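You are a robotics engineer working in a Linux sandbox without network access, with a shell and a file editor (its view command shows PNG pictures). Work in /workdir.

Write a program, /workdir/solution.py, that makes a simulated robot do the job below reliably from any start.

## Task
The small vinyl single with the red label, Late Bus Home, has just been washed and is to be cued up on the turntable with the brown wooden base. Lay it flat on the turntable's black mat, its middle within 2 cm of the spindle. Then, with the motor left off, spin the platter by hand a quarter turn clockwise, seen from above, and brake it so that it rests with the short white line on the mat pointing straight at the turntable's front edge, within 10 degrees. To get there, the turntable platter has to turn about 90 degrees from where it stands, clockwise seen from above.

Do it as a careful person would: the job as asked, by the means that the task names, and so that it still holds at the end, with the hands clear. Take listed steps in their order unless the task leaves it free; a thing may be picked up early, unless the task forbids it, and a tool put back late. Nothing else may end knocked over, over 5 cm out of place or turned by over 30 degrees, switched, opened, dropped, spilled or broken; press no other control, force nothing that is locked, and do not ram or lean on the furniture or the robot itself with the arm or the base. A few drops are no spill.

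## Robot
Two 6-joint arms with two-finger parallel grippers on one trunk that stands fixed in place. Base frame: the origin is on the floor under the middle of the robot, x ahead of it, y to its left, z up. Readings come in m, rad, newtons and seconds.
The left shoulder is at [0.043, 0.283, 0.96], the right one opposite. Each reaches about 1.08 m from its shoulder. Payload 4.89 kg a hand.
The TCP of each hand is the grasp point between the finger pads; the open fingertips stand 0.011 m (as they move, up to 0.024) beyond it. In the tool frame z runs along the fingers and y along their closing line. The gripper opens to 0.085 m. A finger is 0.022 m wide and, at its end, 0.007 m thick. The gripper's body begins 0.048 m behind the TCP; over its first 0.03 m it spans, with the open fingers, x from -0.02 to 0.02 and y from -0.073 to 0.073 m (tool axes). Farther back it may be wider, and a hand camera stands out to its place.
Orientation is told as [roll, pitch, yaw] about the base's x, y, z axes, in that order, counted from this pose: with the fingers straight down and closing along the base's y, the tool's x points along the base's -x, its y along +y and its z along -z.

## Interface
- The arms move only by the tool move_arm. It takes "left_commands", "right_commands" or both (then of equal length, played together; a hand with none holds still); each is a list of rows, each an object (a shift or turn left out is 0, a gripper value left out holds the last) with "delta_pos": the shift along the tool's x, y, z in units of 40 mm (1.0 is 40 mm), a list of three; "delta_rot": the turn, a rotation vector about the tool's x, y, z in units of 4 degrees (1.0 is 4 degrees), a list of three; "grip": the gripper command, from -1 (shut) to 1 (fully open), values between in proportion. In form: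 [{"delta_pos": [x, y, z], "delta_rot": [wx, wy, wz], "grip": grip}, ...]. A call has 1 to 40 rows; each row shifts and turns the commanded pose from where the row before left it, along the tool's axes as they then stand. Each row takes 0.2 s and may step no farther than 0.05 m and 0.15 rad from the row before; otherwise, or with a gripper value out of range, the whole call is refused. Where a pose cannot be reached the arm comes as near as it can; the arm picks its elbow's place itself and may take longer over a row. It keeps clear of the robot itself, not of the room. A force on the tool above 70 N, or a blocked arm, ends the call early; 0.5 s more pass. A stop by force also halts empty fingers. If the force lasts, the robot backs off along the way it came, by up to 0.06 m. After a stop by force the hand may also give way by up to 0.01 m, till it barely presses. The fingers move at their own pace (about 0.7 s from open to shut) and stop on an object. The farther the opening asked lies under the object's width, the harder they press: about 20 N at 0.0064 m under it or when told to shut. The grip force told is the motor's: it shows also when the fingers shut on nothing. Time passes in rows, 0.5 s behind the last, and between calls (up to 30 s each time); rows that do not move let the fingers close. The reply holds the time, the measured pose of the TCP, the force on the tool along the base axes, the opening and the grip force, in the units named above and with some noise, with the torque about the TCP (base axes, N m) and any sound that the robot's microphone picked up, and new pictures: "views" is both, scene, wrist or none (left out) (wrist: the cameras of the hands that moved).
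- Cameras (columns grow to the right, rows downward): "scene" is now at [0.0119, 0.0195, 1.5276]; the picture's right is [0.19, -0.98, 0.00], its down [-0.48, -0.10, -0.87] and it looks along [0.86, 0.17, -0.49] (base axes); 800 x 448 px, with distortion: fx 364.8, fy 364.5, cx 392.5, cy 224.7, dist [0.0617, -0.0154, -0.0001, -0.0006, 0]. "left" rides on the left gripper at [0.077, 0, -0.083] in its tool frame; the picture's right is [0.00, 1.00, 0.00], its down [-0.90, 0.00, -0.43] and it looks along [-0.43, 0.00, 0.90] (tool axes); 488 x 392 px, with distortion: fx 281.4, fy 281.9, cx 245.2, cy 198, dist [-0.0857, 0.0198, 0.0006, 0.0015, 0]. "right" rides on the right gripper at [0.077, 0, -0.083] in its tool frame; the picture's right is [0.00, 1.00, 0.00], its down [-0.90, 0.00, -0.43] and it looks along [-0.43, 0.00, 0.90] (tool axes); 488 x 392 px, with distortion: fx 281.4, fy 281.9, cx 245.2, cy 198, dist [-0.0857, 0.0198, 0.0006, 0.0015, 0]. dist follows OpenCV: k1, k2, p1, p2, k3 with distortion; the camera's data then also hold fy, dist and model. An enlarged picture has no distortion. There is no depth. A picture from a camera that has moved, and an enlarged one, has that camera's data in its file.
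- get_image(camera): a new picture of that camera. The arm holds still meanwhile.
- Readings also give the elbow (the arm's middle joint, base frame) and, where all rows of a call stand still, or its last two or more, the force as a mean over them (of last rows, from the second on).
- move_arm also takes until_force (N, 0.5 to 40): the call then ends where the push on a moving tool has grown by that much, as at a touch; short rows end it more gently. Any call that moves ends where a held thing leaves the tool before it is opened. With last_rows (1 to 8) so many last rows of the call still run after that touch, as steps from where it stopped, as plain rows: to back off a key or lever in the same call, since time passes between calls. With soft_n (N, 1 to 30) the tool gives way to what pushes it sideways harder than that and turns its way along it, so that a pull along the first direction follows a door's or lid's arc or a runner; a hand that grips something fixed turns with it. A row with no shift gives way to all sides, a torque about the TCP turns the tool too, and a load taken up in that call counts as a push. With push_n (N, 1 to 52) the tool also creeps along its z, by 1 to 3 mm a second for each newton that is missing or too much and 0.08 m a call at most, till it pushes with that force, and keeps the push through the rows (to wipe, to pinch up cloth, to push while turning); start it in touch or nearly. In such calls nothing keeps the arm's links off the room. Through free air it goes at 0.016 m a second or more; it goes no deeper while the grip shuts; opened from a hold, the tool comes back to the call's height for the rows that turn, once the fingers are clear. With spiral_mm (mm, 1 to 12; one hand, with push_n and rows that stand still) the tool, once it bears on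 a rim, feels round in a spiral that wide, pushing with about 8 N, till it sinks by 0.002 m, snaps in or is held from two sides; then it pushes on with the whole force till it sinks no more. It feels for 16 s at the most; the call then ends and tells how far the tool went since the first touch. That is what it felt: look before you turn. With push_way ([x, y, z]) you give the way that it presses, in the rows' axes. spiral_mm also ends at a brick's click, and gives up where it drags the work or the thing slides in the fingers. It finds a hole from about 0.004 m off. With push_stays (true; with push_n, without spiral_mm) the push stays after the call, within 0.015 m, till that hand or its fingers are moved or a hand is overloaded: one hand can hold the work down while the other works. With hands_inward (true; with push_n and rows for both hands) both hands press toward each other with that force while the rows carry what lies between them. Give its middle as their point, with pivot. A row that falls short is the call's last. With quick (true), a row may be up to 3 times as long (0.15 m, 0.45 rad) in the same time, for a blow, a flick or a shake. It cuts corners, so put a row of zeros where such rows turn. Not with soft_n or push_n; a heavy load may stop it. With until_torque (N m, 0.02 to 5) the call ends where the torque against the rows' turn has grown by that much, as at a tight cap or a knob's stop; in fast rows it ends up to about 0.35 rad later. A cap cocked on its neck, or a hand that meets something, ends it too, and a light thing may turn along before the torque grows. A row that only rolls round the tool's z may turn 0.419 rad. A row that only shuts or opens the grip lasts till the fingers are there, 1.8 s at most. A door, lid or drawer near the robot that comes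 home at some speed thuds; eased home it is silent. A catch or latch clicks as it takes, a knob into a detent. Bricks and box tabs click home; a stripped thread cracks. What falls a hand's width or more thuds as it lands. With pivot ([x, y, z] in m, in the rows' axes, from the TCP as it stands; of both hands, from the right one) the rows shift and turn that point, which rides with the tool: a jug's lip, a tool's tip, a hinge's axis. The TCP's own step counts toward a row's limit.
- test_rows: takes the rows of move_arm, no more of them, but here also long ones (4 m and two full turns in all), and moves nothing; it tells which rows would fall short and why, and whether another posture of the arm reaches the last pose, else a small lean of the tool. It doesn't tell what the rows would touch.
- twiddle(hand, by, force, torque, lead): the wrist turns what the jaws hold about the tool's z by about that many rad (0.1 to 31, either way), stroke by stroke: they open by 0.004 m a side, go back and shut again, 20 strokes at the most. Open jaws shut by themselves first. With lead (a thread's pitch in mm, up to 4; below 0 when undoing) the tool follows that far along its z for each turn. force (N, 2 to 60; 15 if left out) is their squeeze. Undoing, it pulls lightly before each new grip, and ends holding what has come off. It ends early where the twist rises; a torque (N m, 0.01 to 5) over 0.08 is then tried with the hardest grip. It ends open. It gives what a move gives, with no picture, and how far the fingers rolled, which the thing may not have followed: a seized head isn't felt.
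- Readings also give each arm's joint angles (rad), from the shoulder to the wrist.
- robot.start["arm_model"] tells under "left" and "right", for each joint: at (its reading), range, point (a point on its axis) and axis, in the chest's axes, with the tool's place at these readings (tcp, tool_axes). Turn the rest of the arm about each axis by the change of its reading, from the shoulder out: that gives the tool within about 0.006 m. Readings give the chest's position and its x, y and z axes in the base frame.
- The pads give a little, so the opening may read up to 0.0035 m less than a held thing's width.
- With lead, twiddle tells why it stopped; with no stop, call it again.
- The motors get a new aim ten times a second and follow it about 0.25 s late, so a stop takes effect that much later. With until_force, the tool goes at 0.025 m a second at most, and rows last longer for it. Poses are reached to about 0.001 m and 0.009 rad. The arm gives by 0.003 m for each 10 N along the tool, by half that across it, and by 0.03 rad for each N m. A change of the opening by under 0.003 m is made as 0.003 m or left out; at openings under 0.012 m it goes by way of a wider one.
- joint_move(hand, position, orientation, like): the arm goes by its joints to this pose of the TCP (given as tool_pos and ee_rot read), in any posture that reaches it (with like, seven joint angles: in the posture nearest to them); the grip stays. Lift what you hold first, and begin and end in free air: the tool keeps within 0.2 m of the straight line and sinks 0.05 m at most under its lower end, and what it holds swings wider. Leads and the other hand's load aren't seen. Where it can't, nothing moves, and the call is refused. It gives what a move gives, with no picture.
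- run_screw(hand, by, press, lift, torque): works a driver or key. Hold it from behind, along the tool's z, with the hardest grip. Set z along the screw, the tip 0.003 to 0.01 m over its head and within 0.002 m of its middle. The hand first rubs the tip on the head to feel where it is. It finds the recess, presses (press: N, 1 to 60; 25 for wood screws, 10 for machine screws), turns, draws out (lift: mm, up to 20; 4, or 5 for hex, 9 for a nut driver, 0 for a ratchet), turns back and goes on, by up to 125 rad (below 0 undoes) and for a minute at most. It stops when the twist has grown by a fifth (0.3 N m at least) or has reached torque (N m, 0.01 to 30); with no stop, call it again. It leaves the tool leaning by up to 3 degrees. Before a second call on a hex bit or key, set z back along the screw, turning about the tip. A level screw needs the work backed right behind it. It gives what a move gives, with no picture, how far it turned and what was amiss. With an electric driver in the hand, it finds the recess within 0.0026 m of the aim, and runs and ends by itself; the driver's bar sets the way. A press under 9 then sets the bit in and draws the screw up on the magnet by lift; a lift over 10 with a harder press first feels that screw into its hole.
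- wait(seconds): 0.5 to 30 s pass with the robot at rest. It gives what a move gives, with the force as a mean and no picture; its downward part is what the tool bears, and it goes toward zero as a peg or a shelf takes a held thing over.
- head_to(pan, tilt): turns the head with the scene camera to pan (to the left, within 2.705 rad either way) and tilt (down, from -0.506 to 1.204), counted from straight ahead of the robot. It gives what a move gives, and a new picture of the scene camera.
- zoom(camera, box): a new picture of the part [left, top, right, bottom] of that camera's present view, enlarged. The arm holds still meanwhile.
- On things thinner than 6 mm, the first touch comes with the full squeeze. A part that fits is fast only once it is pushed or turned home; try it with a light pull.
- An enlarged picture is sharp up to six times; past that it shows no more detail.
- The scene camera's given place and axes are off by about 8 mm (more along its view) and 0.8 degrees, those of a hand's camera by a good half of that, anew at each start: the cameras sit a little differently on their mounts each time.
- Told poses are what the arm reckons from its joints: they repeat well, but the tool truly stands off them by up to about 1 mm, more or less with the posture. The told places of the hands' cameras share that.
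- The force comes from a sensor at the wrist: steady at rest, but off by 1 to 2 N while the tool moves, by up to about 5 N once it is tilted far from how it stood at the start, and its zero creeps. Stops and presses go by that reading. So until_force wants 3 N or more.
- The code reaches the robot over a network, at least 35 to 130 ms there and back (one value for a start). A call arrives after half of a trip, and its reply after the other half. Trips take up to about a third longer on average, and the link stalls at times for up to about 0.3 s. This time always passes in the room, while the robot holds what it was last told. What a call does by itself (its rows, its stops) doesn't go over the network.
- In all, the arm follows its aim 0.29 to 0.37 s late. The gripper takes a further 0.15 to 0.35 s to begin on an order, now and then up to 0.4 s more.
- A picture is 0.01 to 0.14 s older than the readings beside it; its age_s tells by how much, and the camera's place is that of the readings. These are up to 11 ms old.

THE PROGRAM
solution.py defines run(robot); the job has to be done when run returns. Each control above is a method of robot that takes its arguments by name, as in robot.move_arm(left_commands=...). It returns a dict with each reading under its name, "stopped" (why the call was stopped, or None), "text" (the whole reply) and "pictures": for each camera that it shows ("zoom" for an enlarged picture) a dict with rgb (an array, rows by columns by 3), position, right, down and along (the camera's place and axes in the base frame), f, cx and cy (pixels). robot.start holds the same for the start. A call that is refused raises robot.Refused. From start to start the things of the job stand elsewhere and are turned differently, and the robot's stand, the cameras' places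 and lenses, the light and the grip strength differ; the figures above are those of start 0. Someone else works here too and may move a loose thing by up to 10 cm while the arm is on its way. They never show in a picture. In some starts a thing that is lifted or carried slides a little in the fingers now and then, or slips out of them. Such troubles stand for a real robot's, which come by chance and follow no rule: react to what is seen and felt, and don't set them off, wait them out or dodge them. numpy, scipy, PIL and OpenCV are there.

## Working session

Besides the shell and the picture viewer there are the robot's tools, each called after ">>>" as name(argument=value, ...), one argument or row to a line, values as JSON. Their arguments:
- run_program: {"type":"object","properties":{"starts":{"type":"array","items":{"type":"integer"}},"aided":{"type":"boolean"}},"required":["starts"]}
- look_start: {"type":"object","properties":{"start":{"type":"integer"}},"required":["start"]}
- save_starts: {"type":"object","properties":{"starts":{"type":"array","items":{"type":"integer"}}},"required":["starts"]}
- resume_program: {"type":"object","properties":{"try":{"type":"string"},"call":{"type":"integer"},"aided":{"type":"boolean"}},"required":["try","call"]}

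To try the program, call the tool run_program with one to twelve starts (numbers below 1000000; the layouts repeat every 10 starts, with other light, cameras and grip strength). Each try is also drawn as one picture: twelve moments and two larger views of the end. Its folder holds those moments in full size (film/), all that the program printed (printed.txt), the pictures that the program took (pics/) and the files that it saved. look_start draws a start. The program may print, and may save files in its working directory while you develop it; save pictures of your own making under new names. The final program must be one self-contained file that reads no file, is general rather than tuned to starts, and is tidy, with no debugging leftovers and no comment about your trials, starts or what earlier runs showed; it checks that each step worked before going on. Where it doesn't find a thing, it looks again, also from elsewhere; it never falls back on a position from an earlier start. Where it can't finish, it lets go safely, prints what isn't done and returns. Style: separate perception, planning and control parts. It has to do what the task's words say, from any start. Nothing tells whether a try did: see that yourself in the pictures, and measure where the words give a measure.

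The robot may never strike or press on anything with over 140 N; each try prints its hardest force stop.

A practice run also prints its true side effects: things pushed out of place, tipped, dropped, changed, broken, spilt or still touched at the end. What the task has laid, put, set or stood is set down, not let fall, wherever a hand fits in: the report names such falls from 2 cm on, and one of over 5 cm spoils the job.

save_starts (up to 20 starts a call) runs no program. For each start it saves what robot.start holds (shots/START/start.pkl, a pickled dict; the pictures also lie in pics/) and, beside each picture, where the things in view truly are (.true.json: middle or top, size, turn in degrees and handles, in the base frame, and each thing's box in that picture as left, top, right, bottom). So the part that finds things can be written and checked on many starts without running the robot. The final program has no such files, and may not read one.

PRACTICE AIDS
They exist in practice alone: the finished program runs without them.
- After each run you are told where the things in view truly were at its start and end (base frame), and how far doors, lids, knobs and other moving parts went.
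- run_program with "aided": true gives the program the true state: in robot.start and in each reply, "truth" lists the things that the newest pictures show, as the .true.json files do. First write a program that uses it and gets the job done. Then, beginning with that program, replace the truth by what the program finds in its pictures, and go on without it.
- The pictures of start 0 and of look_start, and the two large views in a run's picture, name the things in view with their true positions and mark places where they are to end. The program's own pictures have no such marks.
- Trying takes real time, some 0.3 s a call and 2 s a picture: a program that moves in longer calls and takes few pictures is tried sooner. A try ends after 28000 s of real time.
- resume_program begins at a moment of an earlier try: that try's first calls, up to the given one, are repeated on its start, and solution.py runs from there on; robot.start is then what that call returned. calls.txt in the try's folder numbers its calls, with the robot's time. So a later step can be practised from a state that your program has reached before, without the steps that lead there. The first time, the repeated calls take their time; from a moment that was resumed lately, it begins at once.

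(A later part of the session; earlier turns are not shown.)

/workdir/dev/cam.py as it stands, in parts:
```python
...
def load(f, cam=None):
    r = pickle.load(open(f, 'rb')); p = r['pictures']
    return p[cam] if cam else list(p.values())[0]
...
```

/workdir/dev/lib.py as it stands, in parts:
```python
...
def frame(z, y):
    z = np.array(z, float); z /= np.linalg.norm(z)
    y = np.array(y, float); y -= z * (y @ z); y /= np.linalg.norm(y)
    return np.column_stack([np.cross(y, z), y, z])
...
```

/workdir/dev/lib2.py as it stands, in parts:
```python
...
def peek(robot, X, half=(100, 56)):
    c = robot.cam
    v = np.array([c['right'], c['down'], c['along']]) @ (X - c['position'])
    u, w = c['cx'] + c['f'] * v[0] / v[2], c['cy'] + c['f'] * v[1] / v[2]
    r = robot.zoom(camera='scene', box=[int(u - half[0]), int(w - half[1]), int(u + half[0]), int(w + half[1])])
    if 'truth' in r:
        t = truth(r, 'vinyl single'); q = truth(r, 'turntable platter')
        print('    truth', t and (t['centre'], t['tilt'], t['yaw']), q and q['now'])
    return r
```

View /workdir/pics/m.png

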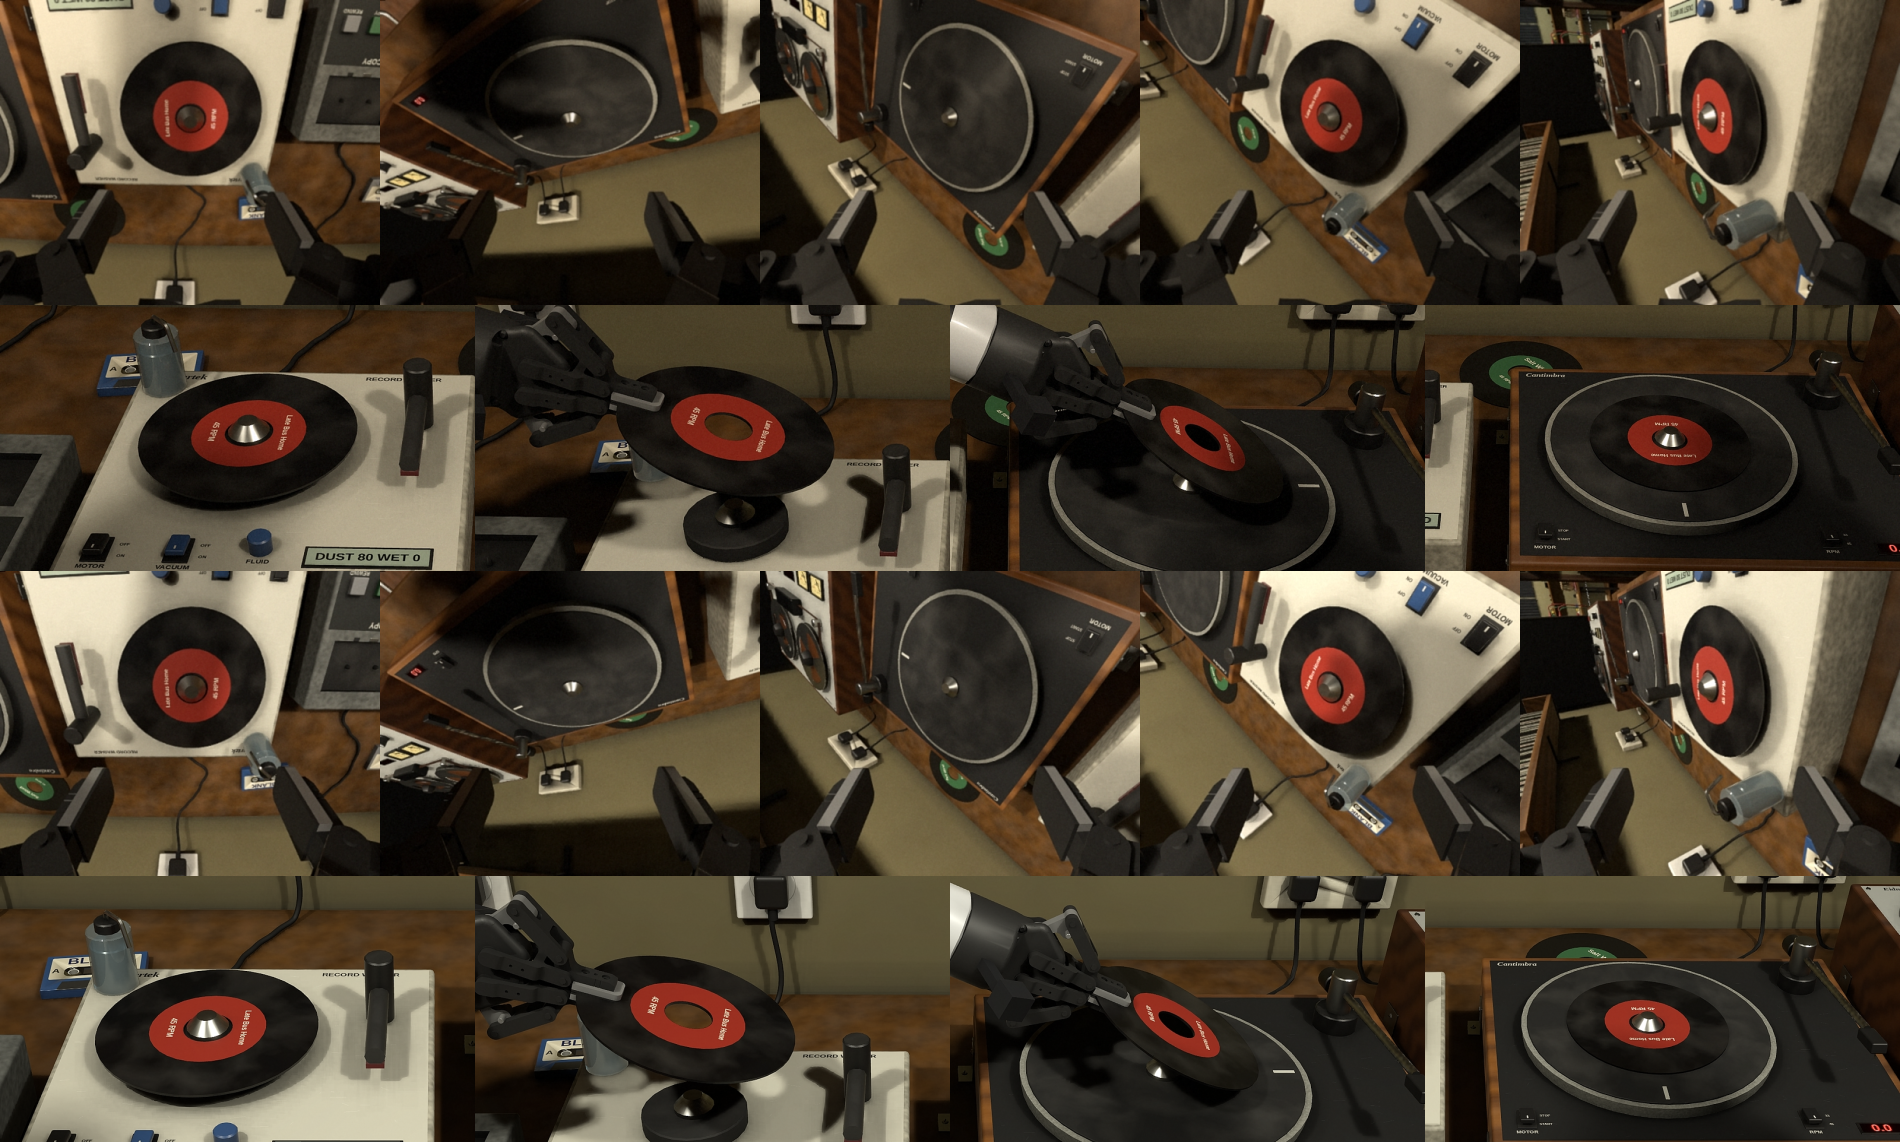

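```bash
mkdir -p /workdir/src; cd /workdir; cat > src/0_head.py <<'EOF'
"""Cue up the washed single: lay it over the turntable's spindle, then turn the platter.

The left hand pinches the single by its overhanging rim, sets its far edge on the mat
and lowers the near edge on one finger.  The right hand then leads the platter round
with a fingertip on the mat and holds it still.

Parts: geometry, perception, planning, control.  Units are m, rad and N.
"""
from dataclasses import dataclass

import cv2
import numpy as np
from scipy.optimize import least_squares
from scipy.spatial.transform import Rotation

# Sizes of the things.
DISC_RADIUS = 0.0875
DISC_THICKNESS = 0.002
LABEL_RADIUS = 0.046
HOLE_RADIUS = 0.019
MAT_RADIUS = 0.130
MAT_THICKNESS = 0.002
PLATTER_RADIUS = 0.135
PLATTER_HEIGHT = 0.018
LINE_RADII = (0.105, 0.119)

# Sizes of the gripper.
FULL_OPENING = 0.085
TIP = 0.024                 # nearly shut fingertips stand this far beyond the TCP
PAD_THICKNESS = 0.007


# ======================================================================================
# Geometry
# ======================================================================================

UP = np.array([0.0, 0.0, 1.0])
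FINGERS_DOWN = np.diag([-1.0, 1.0, -1.0])
deg = np.radians


def unit(v):
    return v / np.linalg.norm(v, axis=-1, keepdims=True)


def heading(angle):
    """Level unit vector(s) at this angle, counted anticlockwise from the base's x."""
    angle = np.asarray(angle, float)
    return np.stack([np.cos(angle), np.sin(angle), np.zeros_like(angle)], axis=-1)


def bearing(v):
    return float(np.arctan2(v[1], v[0]))


def wrap(angle):
    return (angle + np.pi) % (2 * np.pi) - np.pi


def rotation(vector):
    return cv2.Rodrigues(np.asarray(vector, float))[0]


def rotation_between(a, b):
    """Rotation vector that takes the axes a to the axes b, in a's own frame."""
    return Rotation.from_matrix(a.T @ b).as_rotvec()


def tool_axes(along, closing):
    """Tool axes with the fingers along one direction, closing about along another."""
    z = unit(along)
    y = unit(closing - z * (closing @ z))
    return np.column_stack([np.cross(y, z), y, z])


@dataclass
class Circle:
    """A circle in space: a label's top face or the mat's, with its upward normal."""
    centre: np.ndarray
    normal: np.ndarray

    @property
    def tilt(self):
        return float(np.arccos(np.clip(self.normal[2], -1.0, 1.0)))

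    def spoke(self, angle):
        """Unit vector(s) in the plane that point along this heading, seen from above."""
        level = heading(angle)
        return unit(level - np.multiply.outer(level @ self.normal / self.normal[2], UP))

    def spokes(self, count):
        first = self.spoke(0.0)
        angles = np.arange(count)[:, None] * 2 * np.pi / count
        return np.cos(angles) * first + np.sin(angles) * np.cross(self.normal, first)


EOF
cat > src/1_perception.py <<'EOF'
# ======================================================================================
# Perception
# ======================================================================================

EDGE_POINTS = 120
MOUNT_SPREAD = {"scene": (0.008, deg(0.8)), "left": (0.005, deg(0.5))}


class View:
    """A picture and its camera.  mounts holds each camera's measured mounting error."""

    def __init__(self, picture, camera, mounts):
        self.camera, self.mounts = camera, mounts
        self.rgb = np.asarray(picture["rgb"], np.float32)
        self.told_position = np.asarray(picture["position"], float)
        self.told_axes = np.array([picture[k] for k in ("right", "down", "along")], float)
        self.f = float(picture["f"])
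        self.matrix = np.array([[self.f, 0, picture["cx"]],
                                [0, picture.get("fy", self.f), picture["cy"]], [0, 0, 1.0]])
        self.dist = np.asarray(picture.get("dist", np.zeros(5)), float)

    def place(self, mount=None):
        """The camera's position and axes (rows: right, down, along)."""
        mount = self.mounts[self.camera] if mount is None else mount
        return (self.told_position + mount[:3] @ self.told_axes,
                rotation(mount[3:]) @ self.told_axes)

    def project(self, points):
        position, axes = self.place()
        local = (np.asarray(points) - position) @ axes.T
        flat = np.clip(local[..., :2] / np.maximum(local[..., 2:], 1e-3), -1.6, 1.6)
        x, y = flat[..., 0], flat[..., 1]
        k1, k2, p1, p2, k3 = self.dist
        r2 = x * x + y * y
        radial = 1 + r2 * (k1 + r2 * (k2 + r2 * k3))
        bent = np.stack([x * radial + 2 * p1 * x * y + p2 * (r2 + 2 * x * x),
                         y * radial + p1 * (r2 + 2 * y * y) + 2 * p2 * x * y], axis=-1)
        return bent * np.diag(self.matrix)[:2] + self.matrix[:2, 2]

    def rays(self, pixels):
        """Directions of these pixels in the camera's own axes."""
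        flat = cv2.undistortPoints(np.asarray(pixels, float).reshape(-1, 1, 2),
                                   self.matrix, self.dist).reshape(-1, 2)
        return np.column_stack([flat, np.ones(len(flat))])

    def shows(self, pixels):
        height, width = self.rgb.shape[:2]
        return np.all((pixels >= 0) & (pixels <= [width - 1, height - 1]), axis=-1)

    def log_grey(self):
        return np.log(cv2.GaussianBlur(self.rgb.mean(axis=2), (0, 0), 0.6) + 8)


def sample(image, pixels):
    pixels = pixels.astype(np.float32)
    return cv2.remap(image, pixels[..., 0], pixels[..., 1], cv2.INTER_LINEAR,
                     borderMode=cv2.BORDER_REPLICATE)


@dataclass
class Outline:
    """Edge points of a circle, as found in one view."""
    view: View
    rays: np.ndarray
    scale: np.ndarray       # pixels that each point moves per m of radius
    sunk: np.ndarray        # how far each point lies under the circle's plane

    def misfit(self, circle, radius, mount=None):
        """How many pixels each point lies outside that circle."""
        position, axes = self.view.place(mount)
        rays = self.rays @ axes
        reach = ((circle.centre - position) @ circle.normal - self.sunk) / (rays @ circle.normal)
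        offset = position + rays * reach[:, None] - circle.centre
        return (np.linalg.norm(offset, axis=1) - radius) * self.scale

    def support(self, circle, radius):
        """Share of the whole circle that the edge points bear out."""
        return np.sum(np.abs(self.misfit(circle, radius)) < 1.0) / EDGE_POINTS


def trace(view, circle, radius, span, image, accept, sunk=0.0):
    """Look across a circle's expected outline for the place where image steps down.

    span is the half-width of the search in pixels; accept judges the colours just inside
    and just outside; the half that faces the camera is taken to lie sunk lower.
    """
    spokes = circle.spokes(EDGE_POINTS)
    depth = np.where(spokes @ (view.place()[0] - circle.centre) > radius, sunk, 0.0)
    points = circle.centre + radius * spokes - depth[:, None] * circle.normal
    pixels = view.project(points)
    tangent = unit(np.roll(pixels, -1, axis=0) - np.roll(pixels, 1, axis=0))
    across = tangent[:, ::-1] * [1, -1]
    scale = np.sum((view.project(points + 0.001 * spokes) - pixels) * across, axis=1) / 0.001
    across *= np.sign(scale)[:, None]

    steps = np.arange(-span - 3, span + 3.01, 0.25)
    profile = sample(image, pixels[:, None] + steps[None, :, None] * across[:, None])
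    fall = profile[:, 8:-16] - profile[:, 16:-8]
    near = np.argmax(fall, axis=1)[:, None] + 12 + np.arange(-7, 8)
    window = np.take_along_axis(profile, near, axis=1)
    slope = np.maximum(window[:, :-1] - window[:, 1:], 0) ** 2 + 1e-9
    offset = np.sum(slope * (steps[near[:, :-1]] + 0.125), axis=1) / slope.sum(axis=1)

    edge = pixels + offset[:, None] * across
    inner, outer = (sample(view.rgb, (edge + side * across)[None])[0] for side in (-2.5, 1.5))
    good = accept(inner, outer) & view.shows(edge)
    if good.sum() < EDGE_POINTS / 4:
        return None
    return Outline(view, view.rays(edge[good]), np.abs(scale[good]), depth[good])


def is_red(rgb):
    return (rgb[..., 0] > 22) & (rgb[..., 1:].max(axis=-1) < 0.40 * rgb[..., 0])


def trace_label(view, label, span):
    def red_on_black(inner, outer):
        return is_red(inner) & (outer[:, 0] < 0.7 * inner[:, 0])
    redness = cv2.GaussianBlur(view.rgb[..., 0] - view.rgb[..., 1], (0, 0), 0.6)
    return trace(view, label, LABEL_RADIUS, span, redness, red_on_black)


def trace_mat(view, mat, span):
    def light_outside(inner, outer):
        return outer.mean(axis=1) > 1.25 * inner.mean(axis=1) + 3
    darkness = -cv2.GaussianBlur(view.rgb.mean(axis=2), (0, 0), 0.6)
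    return trace(view, mat, MAT_RADIUS, span, darkness, light_outside, MAT_THICKNESS)


def fit_circle(outlines, guess, radius, level=False):
    """The circle of this radius that fits the outlines best, level if so asked."""
    def circle(x):
        return Circle(guess.centre + x[:3], UP if level else unit(guess.normal + [*x[3:], 0]))

    def misfit(x):
        return np.concatenate([o.misfit(circle(x), radius) for o in outlines])

    scale = [0.001] * 3 + ([] if level else [0.02] * 2)
    return circle(least_squares(misfit, np.zeros(len(scale)), x_scale=scale, loss="cauchy",
                                f_scale=0.6, max_nfev=60).x)


def settle(view, guess, radius, tracer, spans, level=False):
    """Trace and fit in turn.  Gives (circle, outline), or None if the edge is not there."""
    for span in spans:
        outline = tracer(view, guess, span)
        if outline is None:
            return None
        guess = fit_circle([outline], guess, radius, level)
    return (guess, outline) if outline.support(guess, radius) > 0.5 else None


def looks_like_single(view, label):
    """A red ring with a hole, amid black vinyl."""
    radii = np.array([0.010, 0.028, 0.040, 0.056, 0.072])[:, None, None]
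    colours = sample(view.rgb, view.project(label.centre + radii * label.spokes(60)))
    red = is_red(colours)
    black = colours[3:, :, 0] < 0.6 * np.median(colours[1:3, :, 0])
    return red[0].mean() < 0.7 and red[1:3].mean() > 0.5 and (black & ~red[3:]).mean() > 0.6


def find_label(view):
    """The red label of the single as (circle, outline), or None."""
    mask = is_red(cv2.GaussianBlur(view.rgb, (0, 0), 0.7)).astype(np.uint8)
    mask = cv2.morphologyEx(mask, cv2.MORPH_CLOSE, np.ones((3, 3), np.uint8))
    contours = cv2.findContours(mask, cv2.RETR_EXTERNAL, cv2.CHAIN_APPROX_NONE)[0]
    position, axes = view.place()
    for contour in sorted(contours, key=cv2.contourArea, reverse=True)[:25]:
        hull = cv2.convexHull(contour).reshape(-1, 2)
        if len(hull) < 8 or cv2.contourArea(contour) < 100:
            continue
        rays = unit(view.rays(hull) @ axes)
        first, second = np.unravel_index(np.argmin(rays @ rays.T), (len(rays),) * 2)
        distance = 2 * LABEL_RADIUS / np.linalg.norm(rays[first] - rays[second])
        if distance > 2.0:
            continue
        guess = Circle(position + distance * unit(rays[first] + rays[second]), UP)
        scale = np.full(len(hull), view.f / distance)
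        rough = Outline(view, view.rays(hull), scale, np.zeros(len(hull)))
        guess = fit_circle([rough], guess, LABEL_RADIUS)
        if guess.normal[2] < 0.3 or not looks_like_single(view, guess):
            continue
        found = settle(view, guess, LABEL_RADIUS, trace_label, (3, 2))
        if found:
            return found
    return None


def find_mat(view, near, within):
    """The mat in its light ring, sought so far round a point: (circle, outline) or None."""
    cell = 0.0025
    ticks = np.arange(-within - 0.16, within + 0.16, cell)
    grid = near + np.stack(np.meshgrid(ticks, ticks, [0.0], indexing="ij"), axis=-1)[:, :, 0]
    pixels = view.project(grid)
    plan = sample(view.log_grey(), pixels)
    ridges = cv2.morphologyEx(plan, cv2.MORPH_TOPHAT, np.ones((7, 7), np.uint8))
    ridges = (np.minimum(ridges, 0.4) * view.shows(pixels)).astype(np.float32)

    ring = (MAT_RADIUS + PLATTER_RADIUS) / 2
    distance = np.hypot(*np.meshgrid(*[np.arange(-70, 71) * cell] * 2))
    best = (0.0, near, 1.0)
    for size in np.arange(0.88, 1.121, 0.015):
        on, inside = (np.exp(-0.5 * ((distance - size * r) / 0.003) ** 2)
                      for r in (ring, ring - 0.018))
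        score = cv2.filter2D(ridges, -1, on / on.sum() - inside / inside.sum(),
                             borderType=cv2.BORDER_CONSTANT)
        peak = np.unravel_index(np.argmax(score), score.shape)
        if score[peak] > best[0]:
            best = (score[peak], grid[peak], size)
    score, centre, size = best
    if score < 0.1:
        return None
    position = view.place()[0]
    guess = Circle(position + (centre - position) / size, UP)
    span = max(2.0, 0.004 * view.f / np.linalg.norm(guess.centre - position))
    return settle(view, guess, MAT_RADIUS, trace_mat, (span, 2, 1.5), level=True)


def calibrate(label, label_outlines, mat, mat_outlines):
    """Fit both circles and the cameras' mounting errors to all views together.

    Gives the label, the mat, the mounts and the worst view's typical misfit in pixels.
    """
    cameras = list(MOUNT_SPREAD)
    spread = np.concatenate([np.repeat(MOUNT_SPREAD[c], 3) for c in cameras])

    def unpack(x):
        return (Circle(label.centre + x[:3], unit(label.normal + [*x[3:5], 0])),
                Circle(mat.centre + x[5:8], UP), dict(zip(cameras, x[8:].reshape(-1, 6))))

    def misfits(x):
        new_label, new_mat, mounts = unpack(x)
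        return ([o.misfit(new_label, LABEL_RADIUS, mounts[o.view.camera]) for o in label_outlines]
                + [o.misfit(new_mat, MAT_RADIUS, mounts[o.view.camera]) for o in mat_outlines])

    def cost(x):
        softened = [np.arcsinh(m) * np.sqrt(60 / len(m)) for m in misfits(x)]
        return np.concatenate(softened + [x[8:] / spread])

    scale = np.concatenate([[0.001] * 3, [0.02] * 2, [0.001] * 3, spread / 5])
    x = least_squares(cost, np.zeros(len(scale)), x_scale=scale, max_nfev=100).x
    return (*unpack(x), max(np.median(np.abs(m)) for m in misfits(x)))


def find_front(view, mat):
    """Heading of the turntable's front: where its dark deck meets the wooden base."""
    smooth = cv2.GaussianBlur(view.rgb, (0, 0), 0.8)
    brown = (smooth[..., 0] - smooth[..., 2]) / (smooth.sum(axis=2) + 30)
    deck = mat.centre - PLATTER_HEIGHT * UP
    outward = np.arange(0.14, 0.20, 0.001)[:, None, None]
    sideways = np.arange(-0.13, 0.131, 0.004)[None, :, None]

    def contrast(angle):
        points = deck + outward * heading(angle) + sideways * heading(angle + np.pi / 2)
        strip = sample(brown, view.project(points))
        return np.max(np.mean(strip[3:] - strip[:-3], axis=1))

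    angles = bearing(-mat.centre) + deg(np.arange(-44, 44, 0.25))
    contrasts = np.array([contrast(a) for a in angles])
    return float(angles[np.argmax(contrasts)]) if contrasts.max() > 0.05 else None


def find_line(view, mat):
    """Heading of the short white line on the mat, or None."""
    angles = deg(np.arange(0, 360, 0.25))
    radii = np.linspace(*LINE_RADII, 8)[:, None, None]
    pixels = view.project(mat.centre + radii * heading(angles))
    polar = sample(view.log_grey(), pixels)
    beside = np.maximum(np.roll(polar, 16, axis=1), np.roll(polar, -16, axis=1))
    contrast = np.quantile((polar - beside) * view.shows(pixels), 0.25, axis=0)
    peak = np.argmax(contrast)
    if contrast[peak] < 0.5:
        return None
    offsets = wrap(angles - angles[peak])
    weights = np.maximum(contrast - contrast[peak] / 2, 0) * (np.abs(offsets) < deg(4))
    return float(angles[peak] + weights @ offsets / weights.sum())


EOF
cat > dev/tp.py <<'EOF'
import sys, glob, pickle, time
exec(open('/workdir/src/0_head.py').read()); exec(open('/workdir/src/1_perception.py').read())
np.set_printoptions(precision=1, suppress=True, linewidth=200)
def tr(r, n):
    for t in r['truth']:
        if t['name'] == n: return t
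for a in sys.argv[1:]: exec(a)
E=[]
for D in sorted(glob.glob('/workdir/runs/007_*')):
    mounts = {c: np.zeros(6) for c in MOUNT_SPREAD}
    def V(n):
        r = pickle.load(open(f'{D}/{n}.pkl', 'rb')); k = list(r['pictures'])[0]
        return View(r['pictures'][k], 'left' if k == 'left' else 'scene', mounts), r
    t0 = time.time()
    v, r = V('head'); C = np.array(tr(r, 'vinyl single')['centre']) + [0, 0, .001]; S = np.array(tr(r, 'turntable mat')['top'])
    l0 = find_label(v); m0 = find_mat(v, l0[0].centre, 0.7)
    l1 = find_label(V('zC')[0]); m1 = find_mat(V('zS')[0], m0[0].centre, 0.05)
    ls = [l1] + [find_label(V(n)[0]) for n in ('v0', 'v3', 'v4')]
    ms = [m1] + [find_mat(V(n)[0], m1[0].centre, 0.06) for n in ('v1', 'v2')]
    sup = [round(x[1].support(x[0], LABEL_RADIUS), 2) if x else None for x in ls] + [round(x[1].support(x[0], MAT_RADIUS), 2) if x else None for x in ms]
    lab, mat, mo, worst = calibrate(l1[0], [x[1] for x in ls if x], m1[0], [x[1] for x in ms if x])
    mounts.update(mo)
    out = [D[-7:], 'lab', (lab.centre - C) * 1000, '%.1f' % np.degrees(lab.tilt), 'mat', (mat.centre - S) * 1000, 'w%.2f' % worst, 'minsup', min(s or 0 for s in sup)]
    out += ['mean', np.array([x[1].misfit(lab, LABEL_RADIUS).mean() for x in ls] + [x[1].misfit(mat, MAT_RADIUS).mean() for x in ms])*10]
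    for n in ('zLift', 'zHeld', 'zEnd'):
        v, r = V(n); f = find_label(v); t = tr(r, 'vinyl single')
        out += [n, (f[0].centre - 0.001 * f[0].normal - t['centre']) * 1000, '%.1f' % (np.degrees(f[0].tilt) - t['tilt'])]
    fr = find_front(V('zS')[0], mat); v, r = V('zEnd')
    out += ['front %.1f line %.1f %.1f' % (np.degrees(fr) % 360, np.degrees(find_line(V('zS')[0], mat)), np.degrees(find_line(v, mat)) - 270 + tr(r, 'turntable platter')['now']), '%.0fs' % (time.time() - t0)]
    print(*out)
EOF
python3 dev/tp.py
```

```text
start10 lab [-1.2  0.4  0.1] 0.2 mat [-1.6  1.4 -0.9] w0.25 minsup 0.99 mean [-1.5  1.3  0.1  0.9  1.9 -0.5 -1.1] zLift [ 2.6  1.4 -2.5] 0.1 zHeld [ 2.5  0.6 -3. ] 0.2 zEnd [ 0.7  1.4 -2.2] 0.1 front 180.0 line 270.2 0.1 1sTraceback (most recent call last):
  File "/workdir/dev/tp.py", line 19, in <module>
    ms = [m1] + [find_mat(V(n)[0], m1[0].centre, 0.06) for n in ('v1', 'v2')]
                                   ~~^^^
TypeError: 'NoneType' object is not subscriptable
```

```bash
cd /workdir && ls -la . src dev runs | head -100 && cat src/0_head.py
```

```text
.:
total 44
drwxr-xr-x  8 agent agent 4096 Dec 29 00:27 .
drwxr-xr-x 22 root  root  4096 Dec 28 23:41 ..
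drwxr-xr-x  2 agent agent 4096 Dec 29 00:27 dev
drwxr-xr-x  2 agent agent 4096 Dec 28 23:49 pics
drwxr-xr-x 22 agent agent 4096 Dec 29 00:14 runs
drwxr-xr-x 22 agent agent 4096 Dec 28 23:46 shots
-rw-r--r--  1 agent agent 8440 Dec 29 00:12 solution.py
drwxr-xr-x  2 agent agent 4096 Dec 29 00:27 src
drwxr-xr-x  3 agent agent 4096 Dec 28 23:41 start0

dev:
total 52
drwxr-xr-x 2 agent agent 4096 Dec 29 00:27 .
drwxr-xr-x 8 agent agent 4096 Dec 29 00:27 ..
-rw-r--r-- 1 agent agent 1901 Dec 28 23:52 cam.py
-rw-r--r-- 1 agent agent 1065 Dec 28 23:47 e1.py
-rw-r--r-- 1 agent agent 1405 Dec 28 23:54 e2.py
-rw-r--r-- 1 agent agent 2457 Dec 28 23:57 e3.py
-rw-r--r-- 1 agent agent 2525 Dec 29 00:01 e4.py
-rw-r--r-- 1 agent agent 3956 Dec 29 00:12 e5.py
-rw-r--r-- 1 agent agent 1169 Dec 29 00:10 kin.py
-rw-r--r-- 1 agent agent 2027 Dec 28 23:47 lib.py
-rw-r--r-- 1 agent agent 2457 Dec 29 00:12 lib2.py
-rw-r--r-- 1 agent agent  448 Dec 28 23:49 mont.py
-rw-r--r-- 1 agent agent 2105 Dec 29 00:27 tp.py

runs:
total 88
drwxr-xr-x 22 agent agent 4096 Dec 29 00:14 .
drwxr-xr-x  8 agent agent 4096 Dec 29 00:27 ..
drwxr-xr-x  3 agent agent 4096 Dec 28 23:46 002_start1
drwxr-xr-x  4 agent agent 4096 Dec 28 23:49 003_start0
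drwxr-xr-x  4 agent agent 4096 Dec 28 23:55 004_start0
drwxr-xr-x  4 agent agent 4096 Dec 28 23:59 005_start0
drwxr-xr-x  4 agent agent 4096 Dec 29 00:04 006_start0
drwxr-xr-x  4 agent agent 4096 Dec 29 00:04 006_start1
drwxr-xr-x  4 agent agent 4096 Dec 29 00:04 006_start2
drwxr-xr-x  4 agent agent 4096 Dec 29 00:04 006_start7
drwxr-xr-x  4 agent agent 4096 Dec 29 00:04 006_start8
drwxr-xr-x  4 agent agent 4096 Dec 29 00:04 006_start9
drwxr-xr-x  4 agent agent 4096 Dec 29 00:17 007_start10
drwxr-xr-x  4 agent agent 4096 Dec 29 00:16 007_start11
drwxr-xr-x  4 agent agent 4096 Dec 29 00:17 007_start17
drwxr-xr-x  4 agent agent 4096 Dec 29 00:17 007_start18
drwxr-xr-x  4 agent agent 4096 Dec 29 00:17 007_start19
drwxr-xr-x  4 agent agent 4096 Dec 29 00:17 007_start20
drwxr-xr-x  4 agent agent 4096 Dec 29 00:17 007_start3
drwxr-xr-x  4 agent agent 4096 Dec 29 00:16 007_start4
drwxr-xr-x  4 agent agent 4096 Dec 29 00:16 007_start5
drwxr-xr-x  4 agent agent 4096 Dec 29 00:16 007_start6

src:
total 28
drwxr-xr-x 2 agent agent  4096 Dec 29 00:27 .
drwxr-xr-x 8 agent agent  4096 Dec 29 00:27 ..
-rw-r--r-- 1 agent agent  2813 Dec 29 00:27 0_head.py
-rw-r--r-- 1 agent agent 12807 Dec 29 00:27 1_perception.py
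"""Cue up the washed single: lay it over the turntable's spindle, then turn the platter.

The left hand pinches the single by its overhanging rim, sets its far edge on the mat
and lowers the near edge on one finger.  The right hand then leads the platter round
with a fingertip on the mat and holds it still.

Parts: geometry, perception, planning, control.  Units are m, rad and N.
"""
from dataclasses import dataclass

import cv2
import numpy as np
from scipy.optimize import least_squares
from scipy.spatial.transform import Rotation

# Sizes of the things.
DISC_RADIUS = 0.0875
DISC_THICKNESS = 0.002
LABEL_RADIUS = 0.046
HOLE_RADIUS = 0.019
MAT_RADIUS = 0.130
MAT_THICKNESS = 0.002
PLATTER_RADIUS = 0.135
PLATTER_HEIGHT = 0.018
LINE_RADII = (0.105, 0.119)

# Sizes of the gripper.
FULL_OPENING = 0.085
TIP = 0.024                 # nearly shut fingertips stand this far beyond the TCP
PAD_THICKNESS = 0.007


# ======================================================================================
# Geometry
# ======================================================================================

UP = np.array([0.0, 0.0, 1.0])
FINGERS_DOWN = np.diag([-1.0, 1.0, -1.0])
deg = np.radians


def unit(v):
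    return v / np.linalg.norm(v, axis=-1, keepdims=True)


def heading(angle):
    """Level unit vector(s) at this angle, counted anticlockwise from the base's x."""
    angle = np.asarray(angle, float)
    return np.stack([np.cos(angle), np.sin(angle), np.zeros_like(angle)], axis=-1)


def bearing(v):
    return float(np.arctan2(v[1], v[0]))


def wrap(angle):
    return (angle + np.pi) % (2 * np.pi) - np.pi


def rotation(vector):
    return cv2.Rodrigues(np.asarray(vector, float))[0]


def rotation_between(a, b):
    """Rotation vector that takes the axes a to the axes b, in a's own frame."""
    return Rotation.from_matrix(a.T @ b).as_rotvec()


def tool_axes(along, closing):
    """Tool axes with the fingers along one direction, closing about along another."""
    z = unit(along)
    y = unit(closing - z * (closing @ z))
    return np.column_stack([np.cross(y, z), y, z])


@dataclass
class Circle:
    """A circle in space: a label's top face or the mat's, with its upward normal."""
    centre: np.ndarray
    normal: np.ndarray

    @property
    def tilt(self):
        return float(np.arccos(np.clip(self.normal[2], -1.0, 1.0)))

    def spoke(self, angle):
        """Unit vector(s) in the plane that point along this heading, seen from above."""
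        level = heading(angle)
        return unit(level - np.multiply.outer(level @ self.normal / self.normal[2], UP))

    def spokes(self, count):
        first = self.spoke(0.0)
        angles = np.arange(count)[:, None] * 2 * np.pi / count
        return np.cos(angles) * first + np.sin(angles) * np.cross(self.normal, first)
```

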